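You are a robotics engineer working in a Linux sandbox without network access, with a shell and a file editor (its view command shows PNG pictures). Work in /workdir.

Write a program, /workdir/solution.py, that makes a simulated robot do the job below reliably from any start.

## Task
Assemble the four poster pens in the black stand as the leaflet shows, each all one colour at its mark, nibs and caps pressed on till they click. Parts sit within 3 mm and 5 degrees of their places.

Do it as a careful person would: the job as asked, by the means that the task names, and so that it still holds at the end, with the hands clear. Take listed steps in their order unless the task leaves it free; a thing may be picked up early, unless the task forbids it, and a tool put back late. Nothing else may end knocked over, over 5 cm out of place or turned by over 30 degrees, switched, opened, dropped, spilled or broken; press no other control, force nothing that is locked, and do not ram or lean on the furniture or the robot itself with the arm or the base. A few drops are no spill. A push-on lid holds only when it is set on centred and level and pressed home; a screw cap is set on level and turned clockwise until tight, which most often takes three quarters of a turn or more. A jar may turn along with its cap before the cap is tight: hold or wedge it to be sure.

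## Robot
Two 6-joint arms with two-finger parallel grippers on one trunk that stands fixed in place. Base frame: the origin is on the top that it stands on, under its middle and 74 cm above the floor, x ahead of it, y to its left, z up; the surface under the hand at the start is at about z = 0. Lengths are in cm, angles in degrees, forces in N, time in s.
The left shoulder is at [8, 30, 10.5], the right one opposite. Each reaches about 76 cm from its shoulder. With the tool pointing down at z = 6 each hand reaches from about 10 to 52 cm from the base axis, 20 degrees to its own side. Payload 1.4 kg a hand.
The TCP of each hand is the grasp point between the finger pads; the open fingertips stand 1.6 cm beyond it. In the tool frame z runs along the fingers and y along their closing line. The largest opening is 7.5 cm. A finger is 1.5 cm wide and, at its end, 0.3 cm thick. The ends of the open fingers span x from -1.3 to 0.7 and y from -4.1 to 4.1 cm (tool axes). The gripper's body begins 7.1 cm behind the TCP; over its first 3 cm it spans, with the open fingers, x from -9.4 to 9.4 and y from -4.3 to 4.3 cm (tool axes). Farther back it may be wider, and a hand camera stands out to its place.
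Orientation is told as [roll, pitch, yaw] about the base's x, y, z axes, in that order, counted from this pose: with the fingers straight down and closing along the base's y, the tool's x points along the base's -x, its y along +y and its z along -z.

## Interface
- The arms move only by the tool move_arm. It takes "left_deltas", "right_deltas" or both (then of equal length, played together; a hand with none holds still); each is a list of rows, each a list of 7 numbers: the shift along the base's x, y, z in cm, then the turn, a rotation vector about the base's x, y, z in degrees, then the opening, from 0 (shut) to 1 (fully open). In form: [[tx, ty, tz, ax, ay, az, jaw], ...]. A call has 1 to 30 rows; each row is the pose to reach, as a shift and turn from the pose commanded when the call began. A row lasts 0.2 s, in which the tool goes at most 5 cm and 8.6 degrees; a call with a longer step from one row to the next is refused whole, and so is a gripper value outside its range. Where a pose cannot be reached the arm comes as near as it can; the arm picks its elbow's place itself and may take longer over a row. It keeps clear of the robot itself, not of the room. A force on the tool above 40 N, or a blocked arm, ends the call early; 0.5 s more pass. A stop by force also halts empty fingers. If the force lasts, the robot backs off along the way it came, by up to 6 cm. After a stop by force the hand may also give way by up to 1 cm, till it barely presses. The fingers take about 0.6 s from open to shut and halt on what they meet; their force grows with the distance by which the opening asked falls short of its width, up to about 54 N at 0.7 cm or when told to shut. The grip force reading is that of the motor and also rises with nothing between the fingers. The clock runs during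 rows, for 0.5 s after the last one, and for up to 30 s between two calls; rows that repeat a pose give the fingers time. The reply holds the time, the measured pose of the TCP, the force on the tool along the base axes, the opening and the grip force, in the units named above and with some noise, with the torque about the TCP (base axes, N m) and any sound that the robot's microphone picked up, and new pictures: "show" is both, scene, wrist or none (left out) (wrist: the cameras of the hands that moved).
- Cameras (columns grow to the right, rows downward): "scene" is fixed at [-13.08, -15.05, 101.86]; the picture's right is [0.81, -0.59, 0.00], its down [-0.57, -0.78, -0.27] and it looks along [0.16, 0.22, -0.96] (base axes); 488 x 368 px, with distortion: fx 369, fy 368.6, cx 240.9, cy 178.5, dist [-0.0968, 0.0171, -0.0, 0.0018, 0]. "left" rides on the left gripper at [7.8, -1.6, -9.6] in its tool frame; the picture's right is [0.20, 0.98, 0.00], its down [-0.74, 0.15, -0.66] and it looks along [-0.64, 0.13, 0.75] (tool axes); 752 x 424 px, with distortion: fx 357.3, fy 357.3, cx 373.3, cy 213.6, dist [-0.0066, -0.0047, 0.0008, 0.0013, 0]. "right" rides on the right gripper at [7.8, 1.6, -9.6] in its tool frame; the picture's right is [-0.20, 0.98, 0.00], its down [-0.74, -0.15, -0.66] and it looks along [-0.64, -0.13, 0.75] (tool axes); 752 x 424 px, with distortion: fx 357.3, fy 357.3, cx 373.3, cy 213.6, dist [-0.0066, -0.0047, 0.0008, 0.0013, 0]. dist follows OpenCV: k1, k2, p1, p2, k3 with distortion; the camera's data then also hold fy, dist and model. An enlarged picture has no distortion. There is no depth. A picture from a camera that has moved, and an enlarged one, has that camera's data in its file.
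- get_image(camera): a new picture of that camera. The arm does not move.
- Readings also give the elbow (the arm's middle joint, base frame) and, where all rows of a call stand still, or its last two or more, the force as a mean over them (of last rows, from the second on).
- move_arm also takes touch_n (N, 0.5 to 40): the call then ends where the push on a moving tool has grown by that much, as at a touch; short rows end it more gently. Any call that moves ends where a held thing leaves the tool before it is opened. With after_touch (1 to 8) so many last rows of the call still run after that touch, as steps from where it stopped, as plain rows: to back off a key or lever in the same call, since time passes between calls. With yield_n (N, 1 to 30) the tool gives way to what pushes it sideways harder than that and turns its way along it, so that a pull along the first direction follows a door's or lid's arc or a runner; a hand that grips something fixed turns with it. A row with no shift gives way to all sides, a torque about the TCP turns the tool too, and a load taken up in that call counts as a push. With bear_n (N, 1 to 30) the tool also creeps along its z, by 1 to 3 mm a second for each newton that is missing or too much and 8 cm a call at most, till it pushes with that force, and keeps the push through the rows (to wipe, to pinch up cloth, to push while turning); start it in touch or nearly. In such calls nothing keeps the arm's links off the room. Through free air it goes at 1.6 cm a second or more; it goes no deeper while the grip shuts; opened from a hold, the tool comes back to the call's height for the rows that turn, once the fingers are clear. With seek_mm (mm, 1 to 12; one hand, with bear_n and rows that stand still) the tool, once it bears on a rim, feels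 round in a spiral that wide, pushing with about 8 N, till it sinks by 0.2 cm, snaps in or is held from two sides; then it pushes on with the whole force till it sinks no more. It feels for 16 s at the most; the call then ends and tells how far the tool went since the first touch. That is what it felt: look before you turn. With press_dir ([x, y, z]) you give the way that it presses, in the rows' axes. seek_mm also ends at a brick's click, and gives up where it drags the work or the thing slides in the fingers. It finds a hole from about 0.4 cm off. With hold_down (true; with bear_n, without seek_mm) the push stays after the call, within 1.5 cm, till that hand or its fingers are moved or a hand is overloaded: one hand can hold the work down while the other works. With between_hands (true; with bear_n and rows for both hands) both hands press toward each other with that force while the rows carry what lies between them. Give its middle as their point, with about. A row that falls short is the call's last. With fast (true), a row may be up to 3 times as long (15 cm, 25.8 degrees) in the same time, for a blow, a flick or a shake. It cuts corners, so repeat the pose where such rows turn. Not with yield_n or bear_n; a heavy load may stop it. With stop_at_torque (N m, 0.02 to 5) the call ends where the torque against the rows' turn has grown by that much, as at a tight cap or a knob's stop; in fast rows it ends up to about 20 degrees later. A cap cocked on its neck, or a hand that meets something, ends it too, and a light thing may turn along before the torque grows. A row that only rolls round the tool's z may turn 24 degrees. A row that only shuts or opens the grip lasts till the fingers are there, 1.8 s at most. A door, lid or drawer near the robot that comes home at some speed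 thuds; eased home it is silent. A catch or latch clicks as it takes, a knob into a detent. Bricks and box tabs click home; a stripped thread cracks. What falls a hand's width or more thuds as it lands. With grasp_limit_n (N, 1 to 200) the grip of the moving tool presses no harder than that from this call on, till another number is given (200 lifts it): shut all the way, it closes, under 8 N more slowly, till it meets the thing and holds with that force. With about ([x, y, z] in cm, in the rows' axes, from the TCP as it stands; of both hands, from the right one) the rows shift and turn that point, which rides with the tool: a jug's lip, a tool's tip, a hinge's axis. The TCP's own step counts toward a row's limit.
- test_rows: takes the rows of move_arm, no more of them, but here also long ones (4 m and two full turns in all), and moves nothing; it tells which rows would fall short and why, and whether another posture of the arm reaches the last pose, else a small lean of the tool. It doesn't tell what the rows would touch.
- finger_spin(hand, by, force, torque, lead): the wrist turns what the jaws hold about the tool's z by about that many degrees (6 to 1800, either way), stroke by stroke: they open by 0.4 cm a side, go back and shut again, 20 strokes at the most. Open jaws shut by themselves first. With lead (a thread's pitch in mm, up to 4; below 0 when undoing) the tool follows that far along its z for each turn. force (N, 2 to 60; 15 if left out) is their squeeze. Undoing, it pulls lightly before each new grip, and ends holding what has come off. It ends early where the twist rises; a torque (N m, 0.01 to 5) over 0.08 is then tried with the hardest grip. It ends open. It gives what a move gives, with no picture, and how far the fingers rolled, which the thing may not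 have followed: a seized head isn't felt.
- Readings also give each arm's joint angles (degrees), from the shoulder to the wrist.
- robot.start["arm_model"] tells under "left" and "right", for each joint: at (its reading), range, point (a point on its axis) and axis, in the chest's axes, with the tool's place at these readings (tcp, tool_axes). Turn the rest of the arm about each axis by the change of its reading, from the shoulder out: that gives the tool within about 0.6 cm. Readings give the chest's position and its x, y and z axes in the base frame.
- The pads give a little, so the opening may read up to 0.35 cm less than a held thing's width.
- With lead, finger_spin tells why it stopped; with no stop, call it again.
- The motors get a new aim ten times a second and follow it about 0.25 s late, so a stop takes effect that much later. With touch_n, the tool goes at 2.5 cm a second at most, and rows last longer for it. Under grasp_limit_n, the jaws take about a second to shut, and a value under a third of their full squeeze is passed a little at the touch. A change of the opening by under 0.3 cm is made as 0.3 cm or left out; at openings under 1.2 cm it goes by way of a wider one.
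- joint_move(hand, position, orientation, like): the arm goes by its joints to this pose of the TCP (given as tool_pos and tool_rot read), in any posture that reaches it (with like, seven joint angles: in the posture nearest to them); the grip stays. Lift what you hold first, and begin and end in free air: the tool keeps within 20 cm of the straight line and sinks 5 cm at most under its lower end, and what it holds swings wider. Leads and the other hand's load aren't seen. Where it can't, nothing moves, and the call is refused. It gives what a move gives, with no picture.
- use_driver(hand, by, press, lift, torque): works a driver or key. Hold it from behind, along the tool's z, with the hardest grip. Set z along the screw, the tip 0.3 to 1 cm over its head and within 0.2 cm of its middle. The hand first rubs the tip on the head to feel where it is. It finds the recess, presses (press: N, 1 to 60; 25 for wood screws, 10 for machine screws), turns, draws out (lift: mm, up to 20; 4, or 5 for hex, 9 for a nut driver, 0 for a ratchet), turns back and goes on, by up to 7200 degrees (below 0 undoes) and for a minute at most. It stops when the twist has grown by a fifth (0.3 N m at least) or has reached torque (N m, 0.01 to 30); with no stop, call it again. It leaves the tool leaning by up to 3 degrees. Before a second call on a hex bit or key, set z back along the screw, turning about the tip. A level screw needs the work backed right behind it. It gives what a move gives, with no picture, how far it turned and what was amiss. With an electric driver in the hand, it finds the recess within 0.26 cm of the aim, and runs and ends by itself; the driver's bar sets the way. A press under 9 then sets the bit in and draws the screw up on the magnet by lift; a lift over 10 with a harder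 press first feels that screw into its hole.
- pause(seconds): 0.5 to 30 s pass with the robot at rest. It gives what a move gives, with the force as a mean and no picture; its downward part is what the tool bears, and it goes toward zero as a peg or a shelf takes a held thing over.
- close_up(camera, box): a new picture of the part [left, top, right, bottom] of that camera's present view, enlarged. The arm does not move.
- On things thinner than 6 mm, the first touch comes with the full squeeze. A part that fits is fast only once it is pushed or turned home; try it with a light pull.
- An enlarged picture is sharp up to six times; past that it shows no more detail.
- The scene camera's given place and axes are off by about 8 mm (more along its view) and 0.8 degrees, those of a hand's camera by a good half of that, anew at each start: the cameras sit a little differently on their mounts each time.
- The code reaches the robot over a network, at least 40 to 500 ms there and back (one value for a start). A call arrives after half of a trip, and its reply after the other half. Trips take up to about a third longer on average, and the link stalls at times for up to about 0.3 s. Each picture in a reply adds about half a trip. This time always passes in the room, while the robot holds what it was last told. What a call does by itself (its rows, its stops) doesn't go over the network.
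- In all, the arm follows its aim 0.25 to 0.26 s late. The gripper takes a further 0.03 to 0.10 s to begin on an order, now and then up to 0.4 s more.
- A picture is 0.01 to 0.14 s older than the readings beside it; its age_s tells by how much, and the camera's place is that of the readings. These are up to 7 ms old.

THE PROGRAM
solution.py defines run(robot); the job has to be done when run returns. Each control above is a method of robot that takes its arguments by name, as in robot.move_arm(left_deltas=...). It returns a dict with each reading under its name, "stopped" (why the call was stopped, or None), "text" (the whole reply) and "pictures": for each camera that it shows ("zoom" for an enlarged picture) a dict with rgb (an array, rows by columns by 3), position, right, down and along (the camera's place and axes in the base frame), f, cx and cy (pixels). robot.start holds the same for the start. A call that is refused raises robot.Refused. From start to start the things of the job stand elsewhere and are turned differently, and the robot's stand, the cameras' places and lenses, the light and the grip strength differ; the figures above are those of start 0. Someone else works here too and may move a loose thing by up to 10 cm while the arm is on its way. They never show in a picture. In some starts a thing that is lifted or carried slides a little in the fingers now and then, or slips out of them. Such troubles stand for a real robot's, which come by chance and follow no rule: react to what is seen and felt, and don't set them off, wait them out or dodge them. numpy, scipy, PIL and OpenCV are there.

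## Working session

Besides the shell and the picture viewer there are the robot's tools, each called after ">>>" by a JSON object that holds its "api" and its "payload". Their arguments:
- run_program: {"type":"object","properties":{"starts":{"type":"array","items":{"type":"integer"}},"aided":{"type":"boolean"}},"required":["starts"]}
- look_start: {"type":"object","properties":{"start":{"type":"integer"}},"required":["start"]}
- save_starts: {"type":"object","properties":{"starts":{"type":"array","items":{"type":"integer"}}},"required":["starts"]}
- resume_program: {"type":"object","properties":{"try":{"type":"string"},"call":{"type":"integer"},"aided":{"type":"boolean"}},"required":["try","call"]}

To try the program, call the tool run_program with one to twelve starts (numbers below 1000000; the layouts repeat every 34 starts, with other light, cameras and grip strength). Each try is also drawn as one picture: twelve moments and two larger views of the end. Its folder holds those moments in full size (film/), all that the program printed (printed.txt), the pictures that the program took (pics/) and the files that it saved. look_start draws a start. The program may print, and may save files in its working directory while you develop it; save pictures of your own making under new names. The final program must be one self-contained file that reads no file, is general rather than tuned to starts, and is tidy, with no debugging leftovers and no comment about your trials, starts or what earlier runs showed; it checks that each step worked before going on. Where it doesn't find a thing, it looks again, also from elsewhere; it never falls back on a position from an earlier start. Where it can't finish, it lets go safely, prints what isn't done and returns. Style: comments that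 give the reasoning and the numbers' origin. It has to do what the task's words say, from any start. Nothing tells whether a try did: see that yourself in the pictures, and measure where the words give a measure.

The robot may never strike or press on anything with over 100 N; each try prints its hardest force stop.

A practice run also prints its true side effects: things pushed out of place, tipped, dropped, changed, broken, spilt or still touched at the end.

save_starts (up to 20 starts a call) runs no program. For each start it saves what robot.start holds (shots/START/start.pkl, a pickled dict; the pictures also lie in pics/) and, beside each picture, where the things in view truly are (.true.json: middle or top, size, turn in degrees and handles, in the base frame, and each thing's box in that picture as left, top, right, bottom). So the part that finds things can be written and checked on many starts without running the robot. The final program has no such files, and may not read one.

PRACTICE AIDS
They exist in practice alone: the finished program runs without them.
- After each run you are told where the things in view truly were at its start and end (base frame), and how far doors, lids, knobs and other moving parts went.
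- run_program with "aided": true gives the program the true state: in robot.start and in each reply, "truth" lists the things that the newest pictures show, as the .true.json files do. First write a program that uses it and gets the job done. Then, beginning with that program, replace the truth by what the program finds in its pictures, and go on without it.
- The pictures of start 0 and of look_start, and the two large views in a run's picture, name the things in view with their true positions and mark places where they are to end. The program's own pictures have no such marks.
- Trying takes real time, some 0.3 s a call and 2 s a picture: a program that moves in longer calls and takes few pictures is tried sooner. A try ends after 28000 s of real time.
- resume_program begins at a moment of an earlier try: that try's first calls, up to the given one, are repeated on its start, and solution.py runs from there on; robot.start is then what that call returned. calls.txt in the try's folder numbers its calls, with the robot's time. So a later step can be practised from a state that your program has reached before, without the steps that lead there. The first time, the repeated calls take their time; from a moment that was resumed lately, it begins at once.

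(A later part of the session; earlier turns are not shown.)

```bash
cd /workdir; cat src/60_cell.py; cat dev/full.py dev/common.py dev/mk.sh
```

```text
# ------------------------------------------------------------------------------------------------
# The work cell: what is known of the room, and how to get about in it and look at it
# ------------------------------------------------------------------------------------------------

# The hands keep to the near part of the table, which they can survey. What lies beyond counts as filled.
NEAR_AREA = grid(np.arange(10, 35, 4), np.arange(-30, 80, 4), [1])
BEYOND = [Box(shift([67, 0, 0]), (60, 260, 26)), Box(shift([76, 0, 20]), (50, 260, 80)),
          Box(shift([-27, 0, 0]), (40, 260, 40))]
# Until the survey is done: no part is taller than 11 cm, and a leaflet may lean back behind them.
UNSURVEYED = [Box(shift([40, 0, 0]), (64, 260, 22)), Box(shift([31.5, 40, 0]) @ turn(1, 27) @ shift([6, 0, 16]), (12, 124, 32))]


# The merit above which a fit is taken for the part; false fits seldom pass 0.4.
SURE = {BARREL: 0.62, CORE: 0.7, NIB: 0.52, CAP: 0.7}
STAND = "stand"


def parked(side):
    """Folded up high and turned outward, clear of the other arm's way."""
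    return np.array([92 * SIDES[side], -22, 85, 72, 0, 0], float)


class Cell:
    def __init__(self, robot):
        self.random = np.random.default_rng(0)
        self.arms = [Arm(robot, side) for side in SIDES]
        self.views, self.stand, self.leaflet, self.racks = [], None, None, []
        self.parts = {(shape, colour): Part(shape, colour) for shape in SHAPES for colour in range(4)}
        self.surveyed, self.sightings = False, []

    def other(self, arm):
        return self.arms[arm is self.arms[0]]

    def solids(self, without=()):
        """All that stands on the table, but for the given parts and racks (or STAND)."""
        solids = robot_body() + ([self.leaflet] if self.leaflet else [])
        solids += [rack.solid for rack in self.racks if rack not in without] + self.pegs()
        if self.stand is not None and STAND not in without:
            solids.append(Box(self.stand @ shift(Z * STAND_SIZE[2] / 2), STAND_SIZE))
        return solids + [solid for part in self.parts.values() if part not in without for solid in part.solids()]

    def pegs(self):
        """The bare pegs: in the row where caps stand, across from the nibs."""
        pegs = []
        for rack in self.racks:
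            feet = [(part.shape, carry(inverse(rack.top), part.pose[None, :3, 3])[0]) for part in self.parts.values()
                    if part.pose is not None and part.pose[2, 2] > 0.99 and rack.under(part.pose[None, :3, 3])[0]]
            rack.peg_side = np.sign(sum(foot[1] * ((shape is CAP) - (shape is NIB)) for shape, foot in feet)) or rack.peg_side
            rows = [ROW_Y * rack.peg_side] if rack.peg_side else [-ROW_Y, ROW_Y]
            pegs += [Rod(*carry(rack.top, [place, place + PEG_HEIGHT * Z]), PEG_RADIUS) for place in grid(SLOT_X, rows, [0])
                     if rack.height == RACK_HEIGHTS[0] and all(length((foot - place)[:2]) > 1 for _, foot in feet)]
        return pegs

    def screens(self):
        """What hides the table, or shows the pens' colours without being a part."""
        marks = [Box(self.stand @ shift([0, MARK_Y, MARK_TOP]), (18, 2, 0.1))]
        return robot_body() + marks + ([self.leaflet] if self.leaflet else [])

    def support(self, points):
        """The height of the surface under these points."""
        on_stand = (abs(carry(inverse(self.stand), points)[..., :2]) < STAND_SIZE[:2] / 2).all(-1)
        return np.max([on_stand * STAND_SIZE[2]] + [rack.under(points) * rack.height for rack in self.racks], 0)

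    def arm_solids(self, arm, q):
        """An arm as rods, for the other one to keep off."""
        frames = arm.true_links(q)
        joints = [frames[k][:3, 3] for k in (1, 2, 3)] + [carry(frames[5], [[0, 0, 3]])[0], frames[6][:3, 3]]
        hand = Box(frames[6] @ shift([0.5, 0, -6]), (21, 9, 15))
        return [Rod(a - 3 * unit(b - a), b + 3 * unit(b - a), 6) for a, b in zip(joints, joints[1:4])] + [hand]

    def space(self, arm, opening, without=(), other_at=None):
        other = self.other(arm)
        solids = self.solids(without) + BEYOND + ([] if self.surveyed else UNSURVEYED)
        return Space(arm, opening, solids + self.arm_solids(other, other.q if other_at is None else other_at))

    def go(self, arm, goal):
        """Takes an arm to these joint angles; the other one is parked first."""
        other = self.other(arm)
        if abs(other.q - parked(other.side)).max() > 8:
            self.travel(other, parked(other.side))
        self.travel(arm, goal)

    def travel(self, arm, goal):
        way = self.space(arm, arm.opening).path(arm.q, goal, self.random)
        arm.local = np.eye(4)
        if way is None or not arm.follow(way):
            raise Trouble("the %s arm found no free way" % arm.side)

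    def viewpoints(self, arm, targets, distances, elevations, count):
        """Free postures in which the camera has one of the targets a little above the fingertips."""
        tries, draw = 40 * count, self.random.uniform
        aims = targets[self.random.integers(len(targets), size=tries)]
        cameras = (shift(aims) @ turn(2, draw(-180, 180, tries)) @ turn(1, 90 + draw(*elevations, tries))
                   @ turn(2, draw(30, 150, tries)) @ shift(-Z * draw(*distances, (tries, 1))) @ turn(0, -17))
        q = arm.joints_for(cameras @ inverse(arm.mount))
        q = q[joint_room(q) > 4][:4 * count]
        space = self.space(arm, FULL_OPENING, other_at=parked(self.other(arm).side))
        return q[space.clearance(q) > (2 if self.surveyed else 2.9)][:count]

    def sight_lines(self, arm, q, points):
        """From the points to the camera in each posture; and which of them the picture would show."""
        tools = arm.true_tool(q)
        cameras = tools @ arm.mount
        shown = arm.lens.inside(arm.lens.pixels(carry(inverse(cameras), points)), 12)
        in_hand = carry(inverse(tools), points)
        shown[shown] = ~behind_hand(in_hand[shown], arm.mount[:3, 3], arm.opening, 0.3)
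        return cameras[:, None, :3, 3] - points, shown

    def look_over(self, points, earlier, distances=(22, 40)):
        """Takes the picture that adds most to the earlier views of these points."""
        seen = [(view.camera[:3, 3] - points, view.sees(points, self.solids())) for view in earlier]
        best = (0, None, None)
        for arm in self.arms:
            q = self.viewpoints(arm, points, distances, (45, 90), 120)
            if not len(q):
                continue
            lines, shown = self.sight_lines(arm, q, points)
            gain = shown * ramp(length(lines), 60, 24) * ramp(unit(lines)[..., 2], 0.4, 0.75)
            for line, was_seen in seen:  # a view from nearly the same side adds little
                again = 0.35 + 0.6 * ramp(angle_between(lines, line), 35, 10)
                gain = gain * (1 - again * was_seen * ramp(length(line), 55, 28))
            for k in np.argsort(-gain.sum(1))[:12]:
                score = gain[k] @ ~in_shadow(points, points[0] + lines[k, 0], self.solids(), 0.1)
                score *= 1 if abs(arm.q - parked(arm.side)).max() > 8 else 0.8  # changing arms takes time
                best = max(best, (score, arm, q[k]), key=lambda option: option[0])
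        if best[1] is None:
            raise Trouble("no place to look from")
        self.go(best[1], best[2])
        self.views.append(best[1].look())
        return self.views[-1]

    def measure_mounts(self):
        for arm in self.arms:
            views = [arm.look()]
            for opening in (4.5, 1.5):
                arm.play([arm.command] * 4, jaw=opening)
                views.append(arm.look())
            views.append(arm.zoom(views[-1].project(arm.tool[:3, 3]), 2.5))
            arm.mount = arm.finger_mount = find_mount(views)[0]
            # Folding up before turning keeps the hand above all that has not been seen yet.
            arm.follow([arm.q, np.r_[arm.q[0], parked(arm.side)[1:]], parked(arm.side)])

    def sight_stand(self, view):
        """A sighting of the stand from where the arm is, or None; from afar the picture is enlarged."""
        fit = find_stand(view)
        middle = self.stand if fit is None else fit.pose
        views = [view]
        if middle is not None and length(middle[:3, 3] - view.camera[:3, 3]) > 28:
            views.append(view.arm.zoom(view.project(middle[:3, 3] + 3 * Z), length(middle[:3, 3] - view.camera[:3, 3]) / 19))
            fit = find_stand(views[1]) or fit
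        if fit is None:
            return None
        fit = fit_outline(views, stand_outline(), fit.pose, [2] * 3 + [6] * 3, 0.15)
        # The leaflet shows stands too, but none of them level and on the table.
        if fit.found < 0.7 or abs(fit.pose[2, 3]) > 4 or angle_between(fit.pose[:3, 2], Z) > 12:
            return None
        return 0, view, inverse(view.camera) @ fit.pose, fit.covariance

    def recalibrate(self):
        marks, misfits = calibrate(self.arms, [self.stand] + [rack.top for rack in self.racks], self.sightings)
        self.stand, self.racks = marks[0], [Rack(top) for top in marks[1:]]
        for view in self.views:
            view.place()
        return misfits

    def calibrate_on_stand(self):
        for _ in range(14):
            sighting = self.sight_stand(self.look_over(NEAR_AREA, self.views, (30, 45)))
            if sighting:
                self.stand, self.sightings = levelled(sighting[1].camera @ sighting[2]), [sighting]
                self.recalibrate()
                break
        else:
            raise Trouble("the stand is nowhere to be seen")
        for arm in (sighting[1].arm, self.other(sighting[1].arm)):
            tried = [view.q for _, view, _, _ in self.sightings if view.arm is arm]
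            blocking = robot_body() + self.arm_solids(self.other(arm), parked(self.other(arm).side))
            for _ in range(12):
                if sum(view.arm is arm for _, view, _, _ in self.sightings) >= 5:
                    break
                # Postures as unlike each other as can be tell the most about the joints.
                marks = carry(self.stand, grid(SLOT_X, [MARK_Y, HOLE_Y], [MARK_TOP]))
                far = max(36, length(self.stand[:2, 3] - [6, 30 * SIDES[arm.side]]) - 15)
                q = self.viewpoints(arm, marks[2:6], (19, far), (30, 90), 200)
                lines, shown = self.sight_lines(arm, q, marks)
                novelty = np.min([length(q - old) for old in tried], 0) if tried else 200 - length(q - arm.q)
                order = np.argsort(-novelty * shown.mean(1) ** 3)[:40]
                tried.append(q[min(order, key=lambda k: in_shadow(marks, marks[0] + lines[k, 0], blocking, 0.5).sum() // 2)])
                self.go(arm, tried[-1])
                self.views.append(arm.look())
                sighting = self.sight_stand(self.views[-1])
                if sighting:
                    self.sightings.append(sighting)
                    self.recalibrate()

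    def find_furniture(self):
        """The leaflet and the racks; the racks then extend the calibration to where the parts are."""
        area = NEAR_AREA[abs(NEAR_AREA[:, 1] - self.stand[1, 3]) < 40]
        for count in (4, 3, 3, 3):
            for _ in range(count):
                self.look_over(area, self.views)
            self.leaflet = find_leaflet(self.views, self.random)
            self.racks = find_racks(self.views, self.screens())
            if self.leaflet and len(self.racks) == 2:
                break
        for number, rack in enumerate(self.racks, 1):
            corners = carry(rack.top, grid([-9, 0, 9], [-4.5, 4.5], [0]))
            for arm in self.arms:
                for view in best_views([view for view in self.views if view.arm is arm], corners, self.screens(), 4):
                    fit = fit_outline([view], rack.outline(), rack.top, [0.6, 0.6, 0.4, 1, 1, 1.5], 0.6)
                    if fit.found > 0.6 and fit.count > 70:
                        self.sightings.append((number, view, inverse(view.camera) @ fit.pose, 2 * fit.covariance))
        self.recalibrate()
        self.leaflet = find_leaflet(self.views, self.random)

    def suspects(self, view, wanted):
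        """Pixels and places of the patches in the wanted parts' colours that nothing known explains."""
        unknown = unexplained(view, self.screens(), self.parts.values())
        spots = np.array([px for colour in {part.colour for part in wanted if part.pose is None}
                          for px, _ in patches(view, colour, unknown)]).reshape(-1, 2)
        places = on_plane(view, spots, 2)
        near = abs(places[:, 0] - 21) < 23
        return spots[near], places[near]

    def scan(self, wanted, area, count):
        """Looks for the wanted parts from up to count places, enlarging every patch that may be one."""
        earlier = []
        while len(earlier) < count and any(part.pose is None for part in wanted):
            hints = [self.suspects(view, wanted)[1] for view in earlier]
            view = self.look_over(np.vstack([area] + 4 * hints), earlier, (20, 32))
            earlier.append(view)
            done = []
            for _ in range(5):
                spots, places = self.suspects(view, wanted)
                far = length(places - view.camera[:3, 3])
                new = (far < 45) & ~np.any([(abs(spots - middle) < reach).all(1) for middle, reach in done], 0)
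                if not new.any():
                    break
                # A window of about 23 x 13 cm round the patch that has most others near it.
                spots, times = spots[new], np.clip(far[new].mean() / 11, 1.6, 4)
                reach = view.size / 2 / times - 3 * view.f[0] / far[new].mean()
                near = (abs(spots - spots[:, None]) < 1.3 * reach).all(-1)
                group = spots[near[near.sum(1).argmax()]]
                done.append(((group.min(0) + group.max(0)) / 2, 1.01 * np.maximum(reach, 0)))
                self.identify(view.arm.zoom(done[-1][0], times), wanted)

    def survey(self):
        self.measure_mounts()
        self.calibrate_on_stand()
        self.find_furniture()
        self.scan(list(self.parts.values()), NEAR_AREA[abs(NEAR_AREA[:, 1] - self.stand[1, 3]) < 40], 12)
        self.surveyed = True

    def search(self, part):
        """Looks for a part round where it was last, then everywhere."""
        if part.last_place is not None:
            area = grid(np.arange(-10, 11, 2.5), np.arange(-10, 11, 2.5), [1]) + part.last_place * [1, 1, 0]
            self.scan([part], area[area[:, 0] > 5], 4)
        self.scan([part], grid(np.arange(2, 40, 4), np.arange(-40, 84, 4), [1]), 12)
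        if part.pose is None:
            raise Trouble("the %s is nowhere to be seen" % part.name)

    def find_stand_again(self):
        """Finds the stand after it may have been moved; what is in it goes along."""
        area, earlier = grid(np.arange(-12, 13, 4), np.arange(-12, 13, 4), [4]) + self.stand[:3, 3], []
        for _ in range(6):
            earlier.append(self.look_over(area, earlier, (28, 40)))
            sighting = self.sight_stand(earlier[-1])
            if sighting:
                move = levelled(earlier[-1].camera @ sighting[2]) @ inverse(self.stand)
                note("stand moved", step_between(self.stand, move @ self.stand))
                self.stand = move @ self.stand
                for part in self.parts.values():
                    part.pose = move @ part.pose if part.fitted else part.pose
                return
        raise Trouble("the stand is nowhere to be seen")

    def identify(self, view, wanted):
        for shape in (BARREL, CORE, CAP, NIB):  # the larger parts first, so that they explain their patches
            missing = [part for part in wanted if part.shape is shape and part.pose is None]
            unknown = unexplained(view, self.screens(), self.parts.values()) if missing else None
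            for part in missing:
                fit = find_part(view, part, unknown, self.solids(), self.support)
                note_fit("seen", view, part, fit)
                if fit and fit.merit > SURE[shape]:
                    part.pose = rested(view, shape, fit.pose, self.support)
def run(robot):
    import traceback,time
    job=Job(robot)
    try:
        job.survey();note('SURVEYED',len(TRACE),[p.name for p in job.parts.values() if p.pose is None])
        pickle.dump(dict(calib=calib_of(job),views=[]),open('survey.pkl','wb'))
        for shape in SHAPES:
            job.stage(shape);note('STAGE DONE',shape.name,job.arms[0].reply['time_s'],job.arms[1].reply['time_s'])
            pickle.dump(dict(calib=calib_of(job),views=[]),open(shape.name+'.pkl','wb'))
            if shape is CORE:
                v=job.look_over(np.array([job.seat(job.parts[NIB,c]) for c in range(4)]),[],(16,22))
                v=v.arm.frame(np.array([job.seat(job.parts[NIB,c]) for c in range(4)]),2)
                for c in range(4): note_fit('cores',v,job.parts[BARREL,c],fit_part([v],job.parts[BARREL,c],job.parts[BARREL,c].pose,job.solids([job.parts[BARREL,c]])))
        for a in job.arms: job.travel(a,parked(a.side))
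    except Exception: note(traceback.format_exc());print(LOG[-1][-300:])
    print('undone',[p.name for p in job.parts.values() if not job.done(p)],'troubles',sum('TROUBLE' in l for l in LOG),'blocked',LOG.count('blocked'),'cpu %d'%time.process_time())
    dump(job)


import pickle
np.set_printoptions(precision=2, suppress=True, linewidth=170)
def pack(v): return dict(rgb=cv2.imencode('.png',v.rgb)[1],f=v.f,centre=v.centre,dist=v.dist,q=v.q,opening=v.opening,side=v.arm.side,white=v.white)
def calib_of(cell): return dict(arms={a.side:(a.errors,a.base,a.mount,a.finger_mount) for a in cell.arms},racks=[r.top for r in cell.racks],parts={p.name:p.pose for p in cell.parts.values()},fitted=[p.name for p in cell.parts.values() if p.fitted],stand=cell.stand,leaflet=None if cell.leaflet is None else (cell.leaflet.pose,cell.leaflet.half*2))
def set_calib(cell,c):
    for a in cell.arms: a.errors,a.base,a.mount,a.finger_mount=[np.array(x) for x in c['arms'][a.side]]
    cell.stand=np.array(c['stand']);cell.racks=[Rack(t) for t in c.get('racks',[])]
    for p in cell.parts.values(): p.pose=c.get('parts',{}).get(p.name);p.fitted=p.name in c.get('fitted',[])
    if c['leaflet'] is not None: cell.leaflet=Box(np.array(c['leaflet'][0]),c['leaflet'][1],.3)
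import base64
def resumed(robot,blob):
    for side in SIDES:
        if side not in robot.start.get('pictures',{}): robot.start.setdefault('pictures',{})[side]=robot.get_image(camera=side)['pictures'][side]
    cell=Job(robot);cell.surveyed=True;set_calib(cell,pickle.loads(base64.b64decode(blob)));return cell
LOG=[];SHOTS=[]
def note(*a):
    LOG.append(' '.join(str(np.round(x,2)) if isinstance(x,(float,np.floating,np.ndarray)) else str(x) for x in a))
    if globals().get('ECHO'): print(LOG[-1])
def note_miss(m,tag=''):
    t='%s(%d %d %d)'%(tag,*np.round(m*100))
    if LOG and LOG[-1].startswith('   miss'): LOG[-1]+=' '+t
    else: LOG.append('   miss '+t)
TRACE=[]
def note_text(reply,arm):
    TRACE.append((arm.side,arm.command.copy(),arm.q.copy(),len(LOG),reply["time_s"],reply[arm.side+"_ft_force"]))
    for l in reply['text'].split('\n'):
        if not l.startswith(('left_','right_','time_s','chest','left joints','right joints')) and l.strip() and not l.startswith(('Moved','moved')): note('  TEXT',l[:200])
def note_fit(what,view,part,fit):
    if fit is None: return
    if not SHOTS or SHOTS[-1][0] is not view: SHOTS.append((view,view.arm.local.copy(),[]))
    SHOTS[-1][2].append((what,part.name,inverse(view.camera)@fit.pose))
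    note(what,'#%d'%(len(SHOTS)-1),part.name,'m%.2f f%.2f n%d'%(getattr(fit,'merit',0),fit.found,fit.count),fit.pose[:3,3],'tilt %.1f'%angle_between(fit.pose[:3,2],Z))
def dump(cell,name='state.pkl'):
    open('log.txt','w').write('\n'.join(LOG)+'\n')
    pickle.dump(dict(calib=calib_of(cell),views=[pack(v) for v in cell.views],trace=TRACE,shots=[(pack(v),l,f) for v,l,f in SHOTS]),open(name,'wb'))
#!/bin/bash
cd /workdir; cat src/*.py dev/common.py "$@" > solution.py; python3 -m py_compile solution.py
```

```bash
cd /workdir; cat src/10_geom.py src/45_calib.py src/50_parts.py; sed -n '/SURVEYED/,$p' runs/019_start4/log.txt
```

```text
import itertools

import cv2
import numpy as np
from scipy.optimize import least_squares
from scipy.spatial.transform import Rotation

# ------------------------------------------------------------------------------------------------
# Poses (4 x 4 matrices; cm and degrees throughout)
# ------------------------------------------------------------------------------------------------

X, Y, Z = np.eye(3)


def pose(rotation=np.eye(3), place=(0, 0, 0)):
    rotation, place = np.asarray(rotation, float), np.asarray(place, float)
    out = np.zeros(np.broadcast_shapes(rotation.shape[:-2], place.shape[:-1]) + (4, 4))
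    out[..., :3, :3], out[..., :3, 3], out[..., 3, 3] = rotation, place, 1
    return out


def shift(place):
    return pose(place=place)


def turn(axis, degrees):
    """Pose(s) turned about the coordinate axis 0, 1 or 2."""
    angle = np.radians(degrees)
    out = np.zeros(np.shape(angle) + (4, 4)) + np.eye(4)
    i, j = (axis + 1) % 3, (axis + 2) % 3
    out[..., i, i] = out[..., j, j] = np.cos(angle)
    out[..., j, i], out[..., i, j] = np.sin(angle), -np.sin(angle)
    return out


def inverse(a):
    return np.linalg.inv(a)


def carry(a, points):
    """Points (n x 3) taken through the pose(s) a."""
    return np.asarray(points, float) @ np.swapaxes(a[..., :3, :3], -1, -2) + a[..., None, :3, 3]


def twist(six):
    """The pose of a shift and a rotation vector."""
    six = np.asarray(six, float)
    return pose(Rotation.from_rotvec(six[..., 3:], degrees=True).as_matrix(), six[..., :3])


def untwist(a):
    return np.concatenate([a[..., :3, 3], Rotation.from_matrix(a[..., :3, :3]).as_rotvec(degrees=True)], -1)


def step_between(a, b):
    """Shift and turn, both in base axes, that lead from pose a to pose b."""
    return untwist(pose(b[..., :3, :3] @ np.swapaxes(a[..., :3, :3], -1, -2), b[..., :3, 3] - a[..., :3, 3]))


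def stepped(a, six):
    """The pose a after such a shift and turn."""
    move = twist(six)
    return pose(move[..., :3, :3] @ a[..., :3, :3], a[..., :3, 3] + move[..., :3, 3])


def length(v):
    return np.linalg.norm(v, axis=-1)


def unit(v):
    return v / np.maximum(length(v), 1e-12)[..., None]


def angle_between(u, v):
    return np.degrees(np.arccos(np.clip((unit(u) * unit(v)).sum(-1), -1, 1)))


def along(axis, place):
    """A pose at place whose z is the given axis and whose y is level."""
    axis = unit(np.asarray(axis, float))
    heading = np.degrees(np.arctan2(axis[..., 1], axis[..., 0]))
    return shift(place) @ turn(2, heading) @ turn(1, angle_between(axis, Z))


def grid(*axes):
    return np.stack(np.meshgrid(*axes, indexing="ij"), -1).reshape(-1, len(axes)).astype(float)


# ------------------------------------------------------------------------------------------------
# The arms' kinematics. Lengths and ranges are those of robot.start["arm_model"], with the joints
# counted alike for both arms: heading, shoulder, elbow, wrist pitch, wrist side tilt, roll.
# ------------------------------------------------------------------------------------------------

SIDES = {"left": 1, "right": -1}
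FINGERS_DOWN = pose(np.diag([-1.0, 1.0, -1.0]))
UPPER_ARM, FOREARM, WRIST = 26.4, np.hypot(24.5, 6.0), 7.4
FOREARM_BEND = np.degrees(np.arctan2(6.0, 24.5))
WRIST_TO_TCP = np.array([4.4, 0, 16.63])
# The wrist's side tilt stays 10 degrees short of its range, where it is singular; the heading keeps
# the arms off what is behind the robot.
JOINT_RANGE = np.array([[-125, 125], [-60, 100], [25, 175], [-88, 88], [-78, 78], [-118, 118]], float)
# Servo stiffness in N cm per degree: 80 and 10 N m/rad, measured by pressing on the table.
STIFFNESS = np.radians([8000, 8000, 8000, 1000, 1000, 1000])
# What the links bend beyond the reading, in degrees per N cm, measured with the hand cameras.
GIVE = np.array([3, 3, 3, 35, 40, 40]) * 1e-4


def links(side, q):
    """The frames after each of the six joints, and the tool's frame."""
    q = np.asarray(q, float)
    heading = shift([6, 30 * SIDES[side], 10.5]) @ turn(2, q[..., 0])
    shoulder = heading @ shift([2, 0, 0]) @ turn(1, q[..., 1])
    elbow = shoulder @ shift([0, 0, UPPER_ARM]) @ turn(1, q[..., 2] - FOREARM_BEND)
    pitch = elbow @ shift([0, 0, FOREARM]) @ turn(1, q[..., 3] + FOREARM_BEND - 180)
    tilt = pitch @ shift([0, 0, -WRIST]) @ turn(0, q[..., 4])
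    roll = tilt @ turn(2, q[..., 5])
    return heading, shoulder, elbow, pitch, tilt, roll, roll @ FINGERS_DOWN @ shift(WRIST_TO_TCP)


def forward(side, q):
    return links(side, q)[-1]


def backward(side, tool):
    """Joint angles for the tool pose(s); NaN where it is out of reach."""
    wrist = tool[..., :3, 3] - tool[..., :3, :3] @ WRIST_TO_TCP - [6, 30 * SIDES[side], 10.5]
    heading = np.degrees(np.arctan2(wrist[..., 1], wrist[..., 0]))
    m = turn(2, -heading) @ tool @ FINGERS_DOWN
    pitch = np.arctan2(m[..., 0, 2], m[..., 2, 2]) + np.pi
    out = np.hypot(wrist[..., 0], wrist[..., 1]) - 2 - WRIST * np.sin(pitch)
    up = wrist[..., 2] - WRIST * np.cos(pitch)
    cosine = (out**2 + up**2 - UPPER_ARM**2 - FOREARM**2) / (2 * UPPER_ARM * FOREARM)
    bend = np.arccos(np.where(abs(cosine) < 1, cosine, np.nan))
    shoulder = np.arctan2(out, up) - np.arctan2(FOREARM * np.sin(bend), UPPER_ARM + FOREARM * np.cos(bend))
    elbow = bend + np.radians(FOREARM_BEND)
    angles = [np.radians(heading), shoulder, elbow, pitch - shoulder - elbow,
              -np.arcsin(np.clip(m[..., 1, 2], -1, 1)), np.arctan2(m[..., 1, 0], m[..., 1, 1])]
    return np.degrees(np.stack(angles, -1))


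def joint_room(q):
    """Degrees left to the nearest end of a joint's range."""
    return np.nan_to_num(np.minimum(q - JOINT_RANGE[:, 0], JOINT_RANGE[:, 1] - q), nan=-99).min(-1)


def torques(frames, point, force):
    """The joint torques (N cm) with which the arm exerts this force at this point."""
    return np.stack([(f[..., :3, axis] * np.cross(point - f[..., :3, 3], force)).sum(-1)
                     for f, axis in zip(frames, (2, 1, 1, 1, 0, 2))], -1)


def sag(q):
    """How far the joints give under the hand's weight (about 12 N, 6 cm past the wrist), unread."""
    frames = links("left", q)
    return -GIVE * torques(frames, carry(frames[5], [[0, 0, -6]])[..., 0, :], 12 * Z)


# ------------------------------------------------------------------------------------------------
# Calibration. A joint's reading is off by a nearly constant angle (up to 4 degrees) and an arm's
# foot by up to 1.5 cm; pictures of the stand from different postures give both away.
# ------------------------------------------------------------------------------------------------

def calibrate(arms, marks, sightings):
    """Sets both arms' errors and camera mounts; gives the landmarks' poses and each sighting's misfit.

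    marks are the landmarks' rough poses. A sighting is a landmark's number, a view, the landmark's
    pose in that view's camera frame, and that pose's covariance."""
    numbers, views, seen, covariances = zip(*sightings)
    # Play in the gears is not modelled; it adds about 0.5 mm and 0.15 degrees.
    scales = np.linalg.inv(np.linalg.cholesky(np.array(covariances) + np.diag([0.05] * 3 + [0.15] * 3) ** 2))
    joints, foot, mount = [1, 0.6, 0.6, 3, 3, 3], [1, 0.4, 0.3, 0.4, 0.8, 0.01], [0.06] * 3 + [0.3] * 3
    spread = np.array(2 * (joints + foot + mount) + len(marks) * [9, 9, 30])
    q = np.array([view.q for view in views])

    def marks_at(x):
        moves = x[36:].reshape(-1, 3)
        return np.array(marks) @ shift(moves * [1, 1, 0]) @ turn(2, moves[:, 2])

    def misfits(x):
        cameras = np.zeros((len(views), 4, 4))
        for arm, own in zip(arms, x[:36].reshape(2, 3, 6)):
            middle = shift([6, 30 * SIDES[arm.side], 10.5])
            arm.errors, arm.base = own[0], middle @ twist(own[1]) @ inverse(middle)
            arm.mount = arm.finger_mount @ twist(own[2])
            mine = np.array([view.arm is arm for view in views])
            cameras[mine] = arm.true_tool(q[mine]) @ arm.mount
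        return (scales @ untwist(inverse(cameras @ np.array(seen)) @ marks_at(x)[list(numbers)])[..., None])[..., 0]

    x = np.zeros(len(spread))
    for loss in ("soft_l1", "cauchy"):
        x = least_squares(lambda x: np.r_[misfits(x).ravel(), x / spread], x, x_scale=spread,
                          loss=loss, f_scale=3, max_nfev=40).x
    return marks_at(x), length(misfits(x))


def levelled(at, height=0.0):
    return shift([*at[:2, 3], height]) @ turn(2, np.degrees(np.arctan2(at[1, 0], at[0, 0])))


# ------------------------------------------------------------------------------------------------
# The leaflet (an obstacle, with pens printed on it) and the two wooden racks
# ------------------------------------------------------------------------------------------------

LEAFLET_WIDTH, LEAFLET_SLOPE = 42.0, 30.0


def rays_of(view, px):
    xy = (px - view.centre) / view.f
    for _ in range(2):
        xy = xy + (px - view.pixels(np.c_[xy, np.ones(len(xy))])) / view.f
    return unit(np.c_[xy, np.ones(len(xy))]) @ view.camera[:3, :3].T


def textured_points(views):
    """Points in space of the picture features that two views share."""
    sift, matcher, features, cloud = cv2.SIFT_create(700), cv2.BFMatcher(), [], [np.zeros((0, 3))]
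    for view in views:
        keys, codes = sift.detectAndCompute(cv2.cvtColor(view.rgb, cv2.COLOR_RGB2GRAY), None)
        if len(keys) > 10:
            features.append((view.camera[:3, 3], rays_of(view, np.array([k.pt for k in keys])), codes))
    for (eye, rays, codes), (other_eye, other_rays, other_codes) in itertools.combinations(features, 2):
        pairs = [(m.queryIdx, m.trainIdx) for m, n in matcher.knnMatch(codes, other_codes, 2)
                 if m.distance < 0.75 * n.distance]
        if not pairs:
            continue
        a, b = rays[np.array(pairs)[:, 0]], other_rays[np.array(pairs)[:, 1]]
        normal = np.cross(a, b)
        reach = np.cross(other_eye - eye, [b, a]) * normal / np.maximum((normal**2).sum(1, keepdims=True), 1e-9)
        here, there = eye + a * reach[0].sum(1)[:, None], other_eye + b * reach[1].sum(1)[:, None]
        good = (length(here - there) < 0.4) & (length(normal) > 0.25) & (reach.sum(2) > 14).all(0)
        cloud.append((here + there)[good] / 2)
    return np.vstack(cloud)


def find_leaflet(views, random):
    """The leaflet as a slab: it is the one large printed plane that leans back and faces the robot."""
    cloud = textured_points(views)
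    cloud = cloud[(cloud[:, 2] > 1) & (cloud[:, 2] < LEAFLET_SLOPE) & (abs(cloud[:, 0] - 45) < 25)]
    cloud = cloud[np.unique(np.round(cloud), axis=0, return_index=True)[1]]
    if len(cloud) < 40:
        return None
    a, b, c = cloud[random.integers(len(cloud), size=(3, 1500))]
    normals = unit(np.cross(b - a, c - a))
    near = (abs(((cloud - a[:, None]) * normals[:, None]).sum(-1)) < 0.5) & (abs(normals[:, :1]) > 0.5)
    on = near[near.sum(1).argmax()]
    if on.sum() < 40:
        return None
    for _ in range(3):
        middle = cloud[on].mean(0)
        normal = np.linalg.svd(cloud[on] - middle, full_matrices=False)[2][2]
        on = abs((cloud - middle) @ normal) < 0.5
    face = along(normal * -np.sign(normal[0]), middle)  # its x points down the slope
    low, high = np.percentile(carry(inverse(face), cloud[on])[:, 1], [2, 98])
    foot, unseen = -middle[2] / face[2, 0], max(LEAFLET_WIDTH - (high - low), 2)
    return Box(face @ shift([foot - LEAFLET_SLOPE / 2, (low + high) / 2, -4]),
               (LEAFLET_SLOPE + 1, high - low + 2 * unseen, 8), 0.3)

# ------------------------------------------------------------------------------------------------
# The pens' parts are turned shapes. A part's frame lies at the end that goes down, z along its axis.
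# ------------------------------------------------------------------------------------------------

AIR, TINTED, WHITE, MOUTH = range(4)


class Shape:
    """profile: radius, height and the look of the surface from there on, from the bottom to the top."""

    def __init__(self, name, profile, rods, sunk, lying):
        self.name, self.rods, self.sunk, self.lying = name, rods, sunk, lying
        self.r, self.z, looks = np.array(profile, float).T
        self.looks, self.length, self.radius = looks[:-1].astype(int), self.z[-1], self.r.max()
        self.slopes = unit(np.c_[np.diff(self.r), np.diff(self.z)])
        self.normals = self.slopes[:, ::-1] * [1, -1]
        self.rings = np.array([circle(z * Z, r, 16)[0] for r, z in zip(self.r, self.z)])

    def balls(self, at):
        return np.vstack([ball_chain(*carry(at, [low * Z, high * Z]), radius, int((high - low) / radius) + 2)
                          for radius, low, high in self.rods])

    def hull(self, at):
        return carry(at, self.rings.reshape(-1, 3))

    def cast(self, eye, rays):
        """How far these unit rays go till they hit the shape (inf if they miss), and what they hit."""
        (nr, nz), r0, z0 = self.normals.T, self.r[:-1], self.z[:-1]
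        # On a cone, nr * radius = level - nz * z; squared, that is a quadratic in the distance.
        level, climb = nr * r0 + nz * (z0 - eye[2]), -nz * rays[:, 2:]
        a = nr**2 * (rays[:, :2] ** 2).sum(1, keepdims=True) - climb**2
        b = nr**2 * (rays[:, :2] @ eye[:2])[:, None] - level * climb
        root = b**2 - a * (nr**2 * (eye[:2] @ eye[:2]) - level**2)
        far = (-b + np.array([-1, 1])[:, None, None] * np.sqrt(np.maximum(root, 0))) / np.where(abs(a) < 1e-12, 1e-12, a)
        hits = eye + far[..., None] * rays[:, None]
        dr, dz = length(hits[..., :2]) - r0, hits[..., 2] - z0
        run = dr * self.slopes[:, 0] + dz * self.slopes[:, 1]
        on = (abs(dr * nr + dz * nz) < 1e-4) & (run >= 0) & (run <= np.hypot(np.diff(self.r), np.diff(self.z)))
        far = np.where(on, far, np.inf).min(0)
        return far.min(1), np.where(np.isfinite(far.min(1)), self.looks[far.argmin(1)], AIR)

    def edges(self, eye, blur):
        """Outline and colour borders as seen from eye: points, tangents, outward directions, inner look.

        Edges of strips that look narrower than the angle blur (radians) are left out."""
        heading, away = np.arctan2(eye[1], eye[0]), np.hypot(*eye[:2]) + 1e-9
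        pieces = []
        for k, (nr, nz) in enumerate(self.normals):
            count = int(abs(self.z[k + 1] - self.z[k]) * (9 if self.length < 5 else 5))
            cosine = (nr * self.r[k] + nz * (self.z[k] - eye[2])) / (nr * away) if count else 1
            for side in (-1, 1) if abs(cosine) < 1 else ():
                angle, share = heading + side * np.arccos(cosine), (np.arange(count)[:, None] + 0.5) / count
                radial = np.array([np.cos(angle), np.sin(angle), 0])
                a, b = (self.r[j] * radial + self.z[j] * Z for j in (k, k + 1))
                pieces.append((a + share * (b - a), np.tile(unit(b - a), (count, 1)),
                               np.tile(nr * radial + nz * Z, (count, 1)), np.full(count, self.looks[k])))
        for k in range(1, len(self.looks)):
            points, tangents, radial = circle(self.z[k] * Z, self.r[k], int(8 + 44 * self.r[k]))
            below, above = (nr * radial + nz * Z for nr, nz in self.normals[k - 1:k + 1])
            faces = [((eye - points) * normal).sum(1) > 0 for normal in (below, above)]
            (dr, dz), (next_dr, next_dz) = self.slopes[k - 1:k + 1]
            looks = self.looks[k - 1:k + 1]
            rim = (faces[0] != faces[1]) & (dr * next_dz - dz * next_dr > 0)
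            pieces.append((points[rim], tangents[rim], (below + above)[rim], np.where(faces[0], *looks)[rim]))
            onward, both = (dr + next_dr) * radial + (dz + next_dz) * Z, faces[0] & faces[1]
            for inner, sign in zip(looks, (1, -1)) if looks[0] != looks[1] else ():
                if inner == MOUTH or MOUTH not in looks:
                    pieces.append((points[both], tangents[both], sign * onward[both], np.full(both.sum(), inner)))
        points, tangents, outward, looks = map(np.concatenate, zip(*pieces))
        rays = unit(points - eye)
        across = unit(np.cross(rays, tangents))
        across *= np.sign((across * outward).sum(1, keepdims=True))
        free = self.cast(eye, unit(rays + 3e-4 * across))[0] > length(points - eye) - 0.15
        free &= self.cast(eye, unit(rays - blur * across))[1] == looks
        return points[free], tangents[free], outward[free], looks[free]


# Measured in enlarged pictures. The rods (radius, from, to) stand in for the shape as an obstacle.
BARREL = Shape("barrel", [(0, 0, TINTED), (0.82, 0, TINTED), (0.9, 0.1, TINTED), (0.9, 5.73, WHITE), (0.9, 6.34, TINTED),
                          (0.9, 9.2, TINTED), (0.715, 9.2, MOUTH), (0, 9.2, AIR)], [(0.9, 0, 9.2)], 1.8, (90, 75, 105))
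CORE = Shape("core", [(0, 0, TINTED), (0.51, 0, TINTED), (0.58, 0.12, TINTED), (0.58, 7.78, TINTED), (0.51, 7.9, TINTED),
                      (0, 7.9, AIR)], [(0.58, 0, 7.9)], 1.8, (90, 72))
NIB = Shape("nib", [(0, 0, WHITE), (0.5, 0, WHITE), (0.63, 0.15, WHITE), (0.63, 0.8, WHITE), (0.9, 0.8, TINTED),
                    (0.9, 1.08, WHITE), (0.68, 1.08, WHITE), (0.68, 2.4, WHITE), (0.405, 3.1, WHITE), (0.32, 3.1, TINTED),
                    (0.32, 3.6, TINTED), (0.095, 4.1, TINTED), (0, 4.1, AIR)],
            [(0.67, 0, 2.6), (0.9, 0.8, 1.1), (0.4, 2.6, 4.1)], 0.8, (99, 70, 120))
CAP = Shape("cap", [(0, 0, MOUTH), (0.76, 0, TINTED), (0.975, 0, TINTED), (0.975, 3.75, TINTED), (0.88, 4.0, TINTED),
                    (0, 4.0, AIR)], [(0.98, 0, 4.0)], 0, (90, 60, 120))
SHAPES = (BARREL, CORE, NIB, CAP)


class Part:
    def __init__(self, shape, colour):
        self.shape, self.colour, self.name = shape, colour, COLOURS[colour] + " " + shape.name
        self.pose = None  # not known, or in a hand
        self.fitted, self.clicked, self.last_place, self.failures = False, False, None, 0

    def solids(self, at=None):
        at = self.pose if at is None else at
        return [] if at is None else [Rod(*carry(at, [low * Z, high * Z]), radius, self.colour)
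                                      for radius, low, high in self.shape.rods]

    def lose(self, near):
        self.pose, self.fitted, self.clicked, self.last_place = None, False, False, near[:3, 3]

    def outline(self, solids=()):
        """For fit_outline; solids are what may hide the part."""

        def outline(view, at):
            points, tangents, outward, looks = self.shape.edges(view.eye_in(at), 4 / view.f[0])
            seen = view.sees(carry(at, points), solids, 0.06)
            looks = looks[seen, None]

            def suits(inner, outer):
                own, beyond = (colour_shares(side, view.white)[..., self.colour] for side in (inner, outer))
                pale = ramp(inner.min(-1) / (inner.max(-1) + 1), 0.45, 0.65) * ramp(inner.max(-1), 45, 75)
                # The glossy sides mirror the table; there, the colour 4 pixels further in has to do.
                change = np.log((inner + 8) / (outer + 8)) @ TINTS[self.colour]
                own = np.maximum(own, np.pad(own, ((0, 0), (8, 0)))[:, :-8] * ramp(change, 0.03, 0.15))
                return np.select([looks == TINTED, looks == WHITE], [own * (1 - 0.5 * beyond), pale],
                                 beyond * brighter_outside(inner, outer))

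            return points[seen], tangents[seen], outward[seen], suits

        return outline
SURVEYED 48 ['yellow barrel']
plan red barrel left lean 13 open 3.10 cost 0.27 0.58 [ 1.02 -0.    8.4 ]
anchor rack f0.74 n35 [-0.08  0.06  0.07  0.05  0.15 -0.26]
inspect #8 red barrel m0.86 f0.92 n206 [21.02 33.23  0.65] tilt 0.3
   rested [ 0.03  0.02 -0.05]
pick open 3.10 cost 0.60
   miss (-7 9 -9) (3 -6 5) (-2 -12 -2)
grip 1.7 26.8 [ 0.02 -0.08  0.04]
   miss (-1 -3 21) (10 -3 1) (-3 -1 0)
TROUBLE the hand has no room to put the red barrel in
TROUBLE the hand has no room to put the red barrel in
TROUBLE the hand has no room to put the red barrel in
plan green barrel left lean -53 open 3.10 cost 4.03 4.62 [-6.86 -0.    4.89]
anchor rack f0.82 n79 [ 0.21 -0.09  0.08 -0.03  0.04 -0.41]
inspect #9 green barrel m0.90 f0.98 n156 [20.91 27.97  0.69] tilt 4.5
   rested [ 0.    0.   -0.02]
TROUBLE the green barrel needs another grip
   miss (-7 -16 13)
plan blue barrel left lean -35 open 3.10 cost 3.56 6.44 [-5.23  0.    6.66]
anchor rack f0.87 n75 [-0.01 -0.09  0.04 -0.05 -0.02 -0.05]
inspect #10 blue barrel m0.90 f0.93 n155 [20.78 37.83  0.61] tilt 3.2
   rested [0.   0.   0.03]
pick open 3.10 cost 4.48
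   miss (-3 11 14) (2 -18 -11) (-1 -2 1)
grip 1.7 26.3 [-0.13 -0.17  0.02]
   miss (5 3 19) (7 32 -1) (-8 -14 -9)
TROUBLE the hand has no room to put the blue barrel in
TROUBLE the hand has no room to put the blue barrel in
TROUBLE the hand has no room to put the blue barrel in
seen #11 yellow barrel m0.84 f0.85 n138 [20.45 42.75  0.66] tilt 9.3
plan yellow barrel left lean 13 open 3.10 cost 0.53 2.26 [1.02 0.   8.4 ]
anchor rack f0.89 n37 [ 0.01  0.17  0.4  -0.13  0.15 -0.11]
inspect #12 yellow barrel m0.69 f0.78 n198 [20.74 43.47  0.37] tilt 0.6
   rested [ 0.05 -0.1   0.24]
pick open 3.10 cost 0.84
   miss (6 2 -7) (0 -2 -7) (-4 5 -4)
grip 1.73 27.3 [0.03 0.02 0.1 ]
   miss (4 10 27) (3 3 -5) (-1 0 -1)
TROUBLE the hand has no room to put the yellow barrel in
TROUBLE the hand has no room to put the yellow barrel in
TROUBLE the hand has no room to put the yellow barrel in
plan green barrel left lean -41 open 3.10 cost 4.43 6.89 [-5.86 -0.    6.05]
anchor rack f0.75 n63 [ 0.03  0.1   0.62  0.01 -0.13 -0.36]
inspect #13 green barrel m0.95 f0.99 n152 [22.76 27.53  0.17] tilt 12.2
   rested [ 0. -0. -0.]
pick open 3.10 cost 4.69
   miss (4 -17 -15) (-21 -14 -66) (-28 -34 -63) (-23 -31 -51) (-22 -28 -46) (80 124 205) (23 6 44) (12 -2 10) (-10 15 -20) (-5 2 -1)
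grip 1.73 26.7 [ 0.19 -0.34 -0.2 ]
   miss (4 5 32) (-16 20 8) (-9 1 -14)
TROUBLE the hand has no room to put the green barrel in
   miss (1 2 9)
TROUBLE the hand has no room to put the green barrel in
STAGE DONE barrel 454.8 332.6
STAGE DONE core 454.8 332.6
Traceback (most recent call last):
  File "solution.py", line 2037, in run
    v=job.look_over(np.array([job.seat(job.parts[NIB,c]) for c in range(4)]),[],(16,22))
                              ~~~~~~~~^^^^^^^^^^^^^^^^^^
  File "solution.py", line 1725, in seat
    return carry(self.base_of(part).pose, [(height + entry) * Z])[0] - entry * Z
           ~~~~~^^^^^^^^^^^^^^^^^^^^^^^^^^^^^^^^^^^^^^^^^^^^^^^^^
  File "solution.py", line 42, in carry
    return np.asarray(points, float) @ np.swapaxes(a[..., :3, :3], -1, -2) + a[..., None, :3, 3]
                                                   ~^^^^^^^^^^^^^
TypeError: 'NoneType' object is not subscriptable
```

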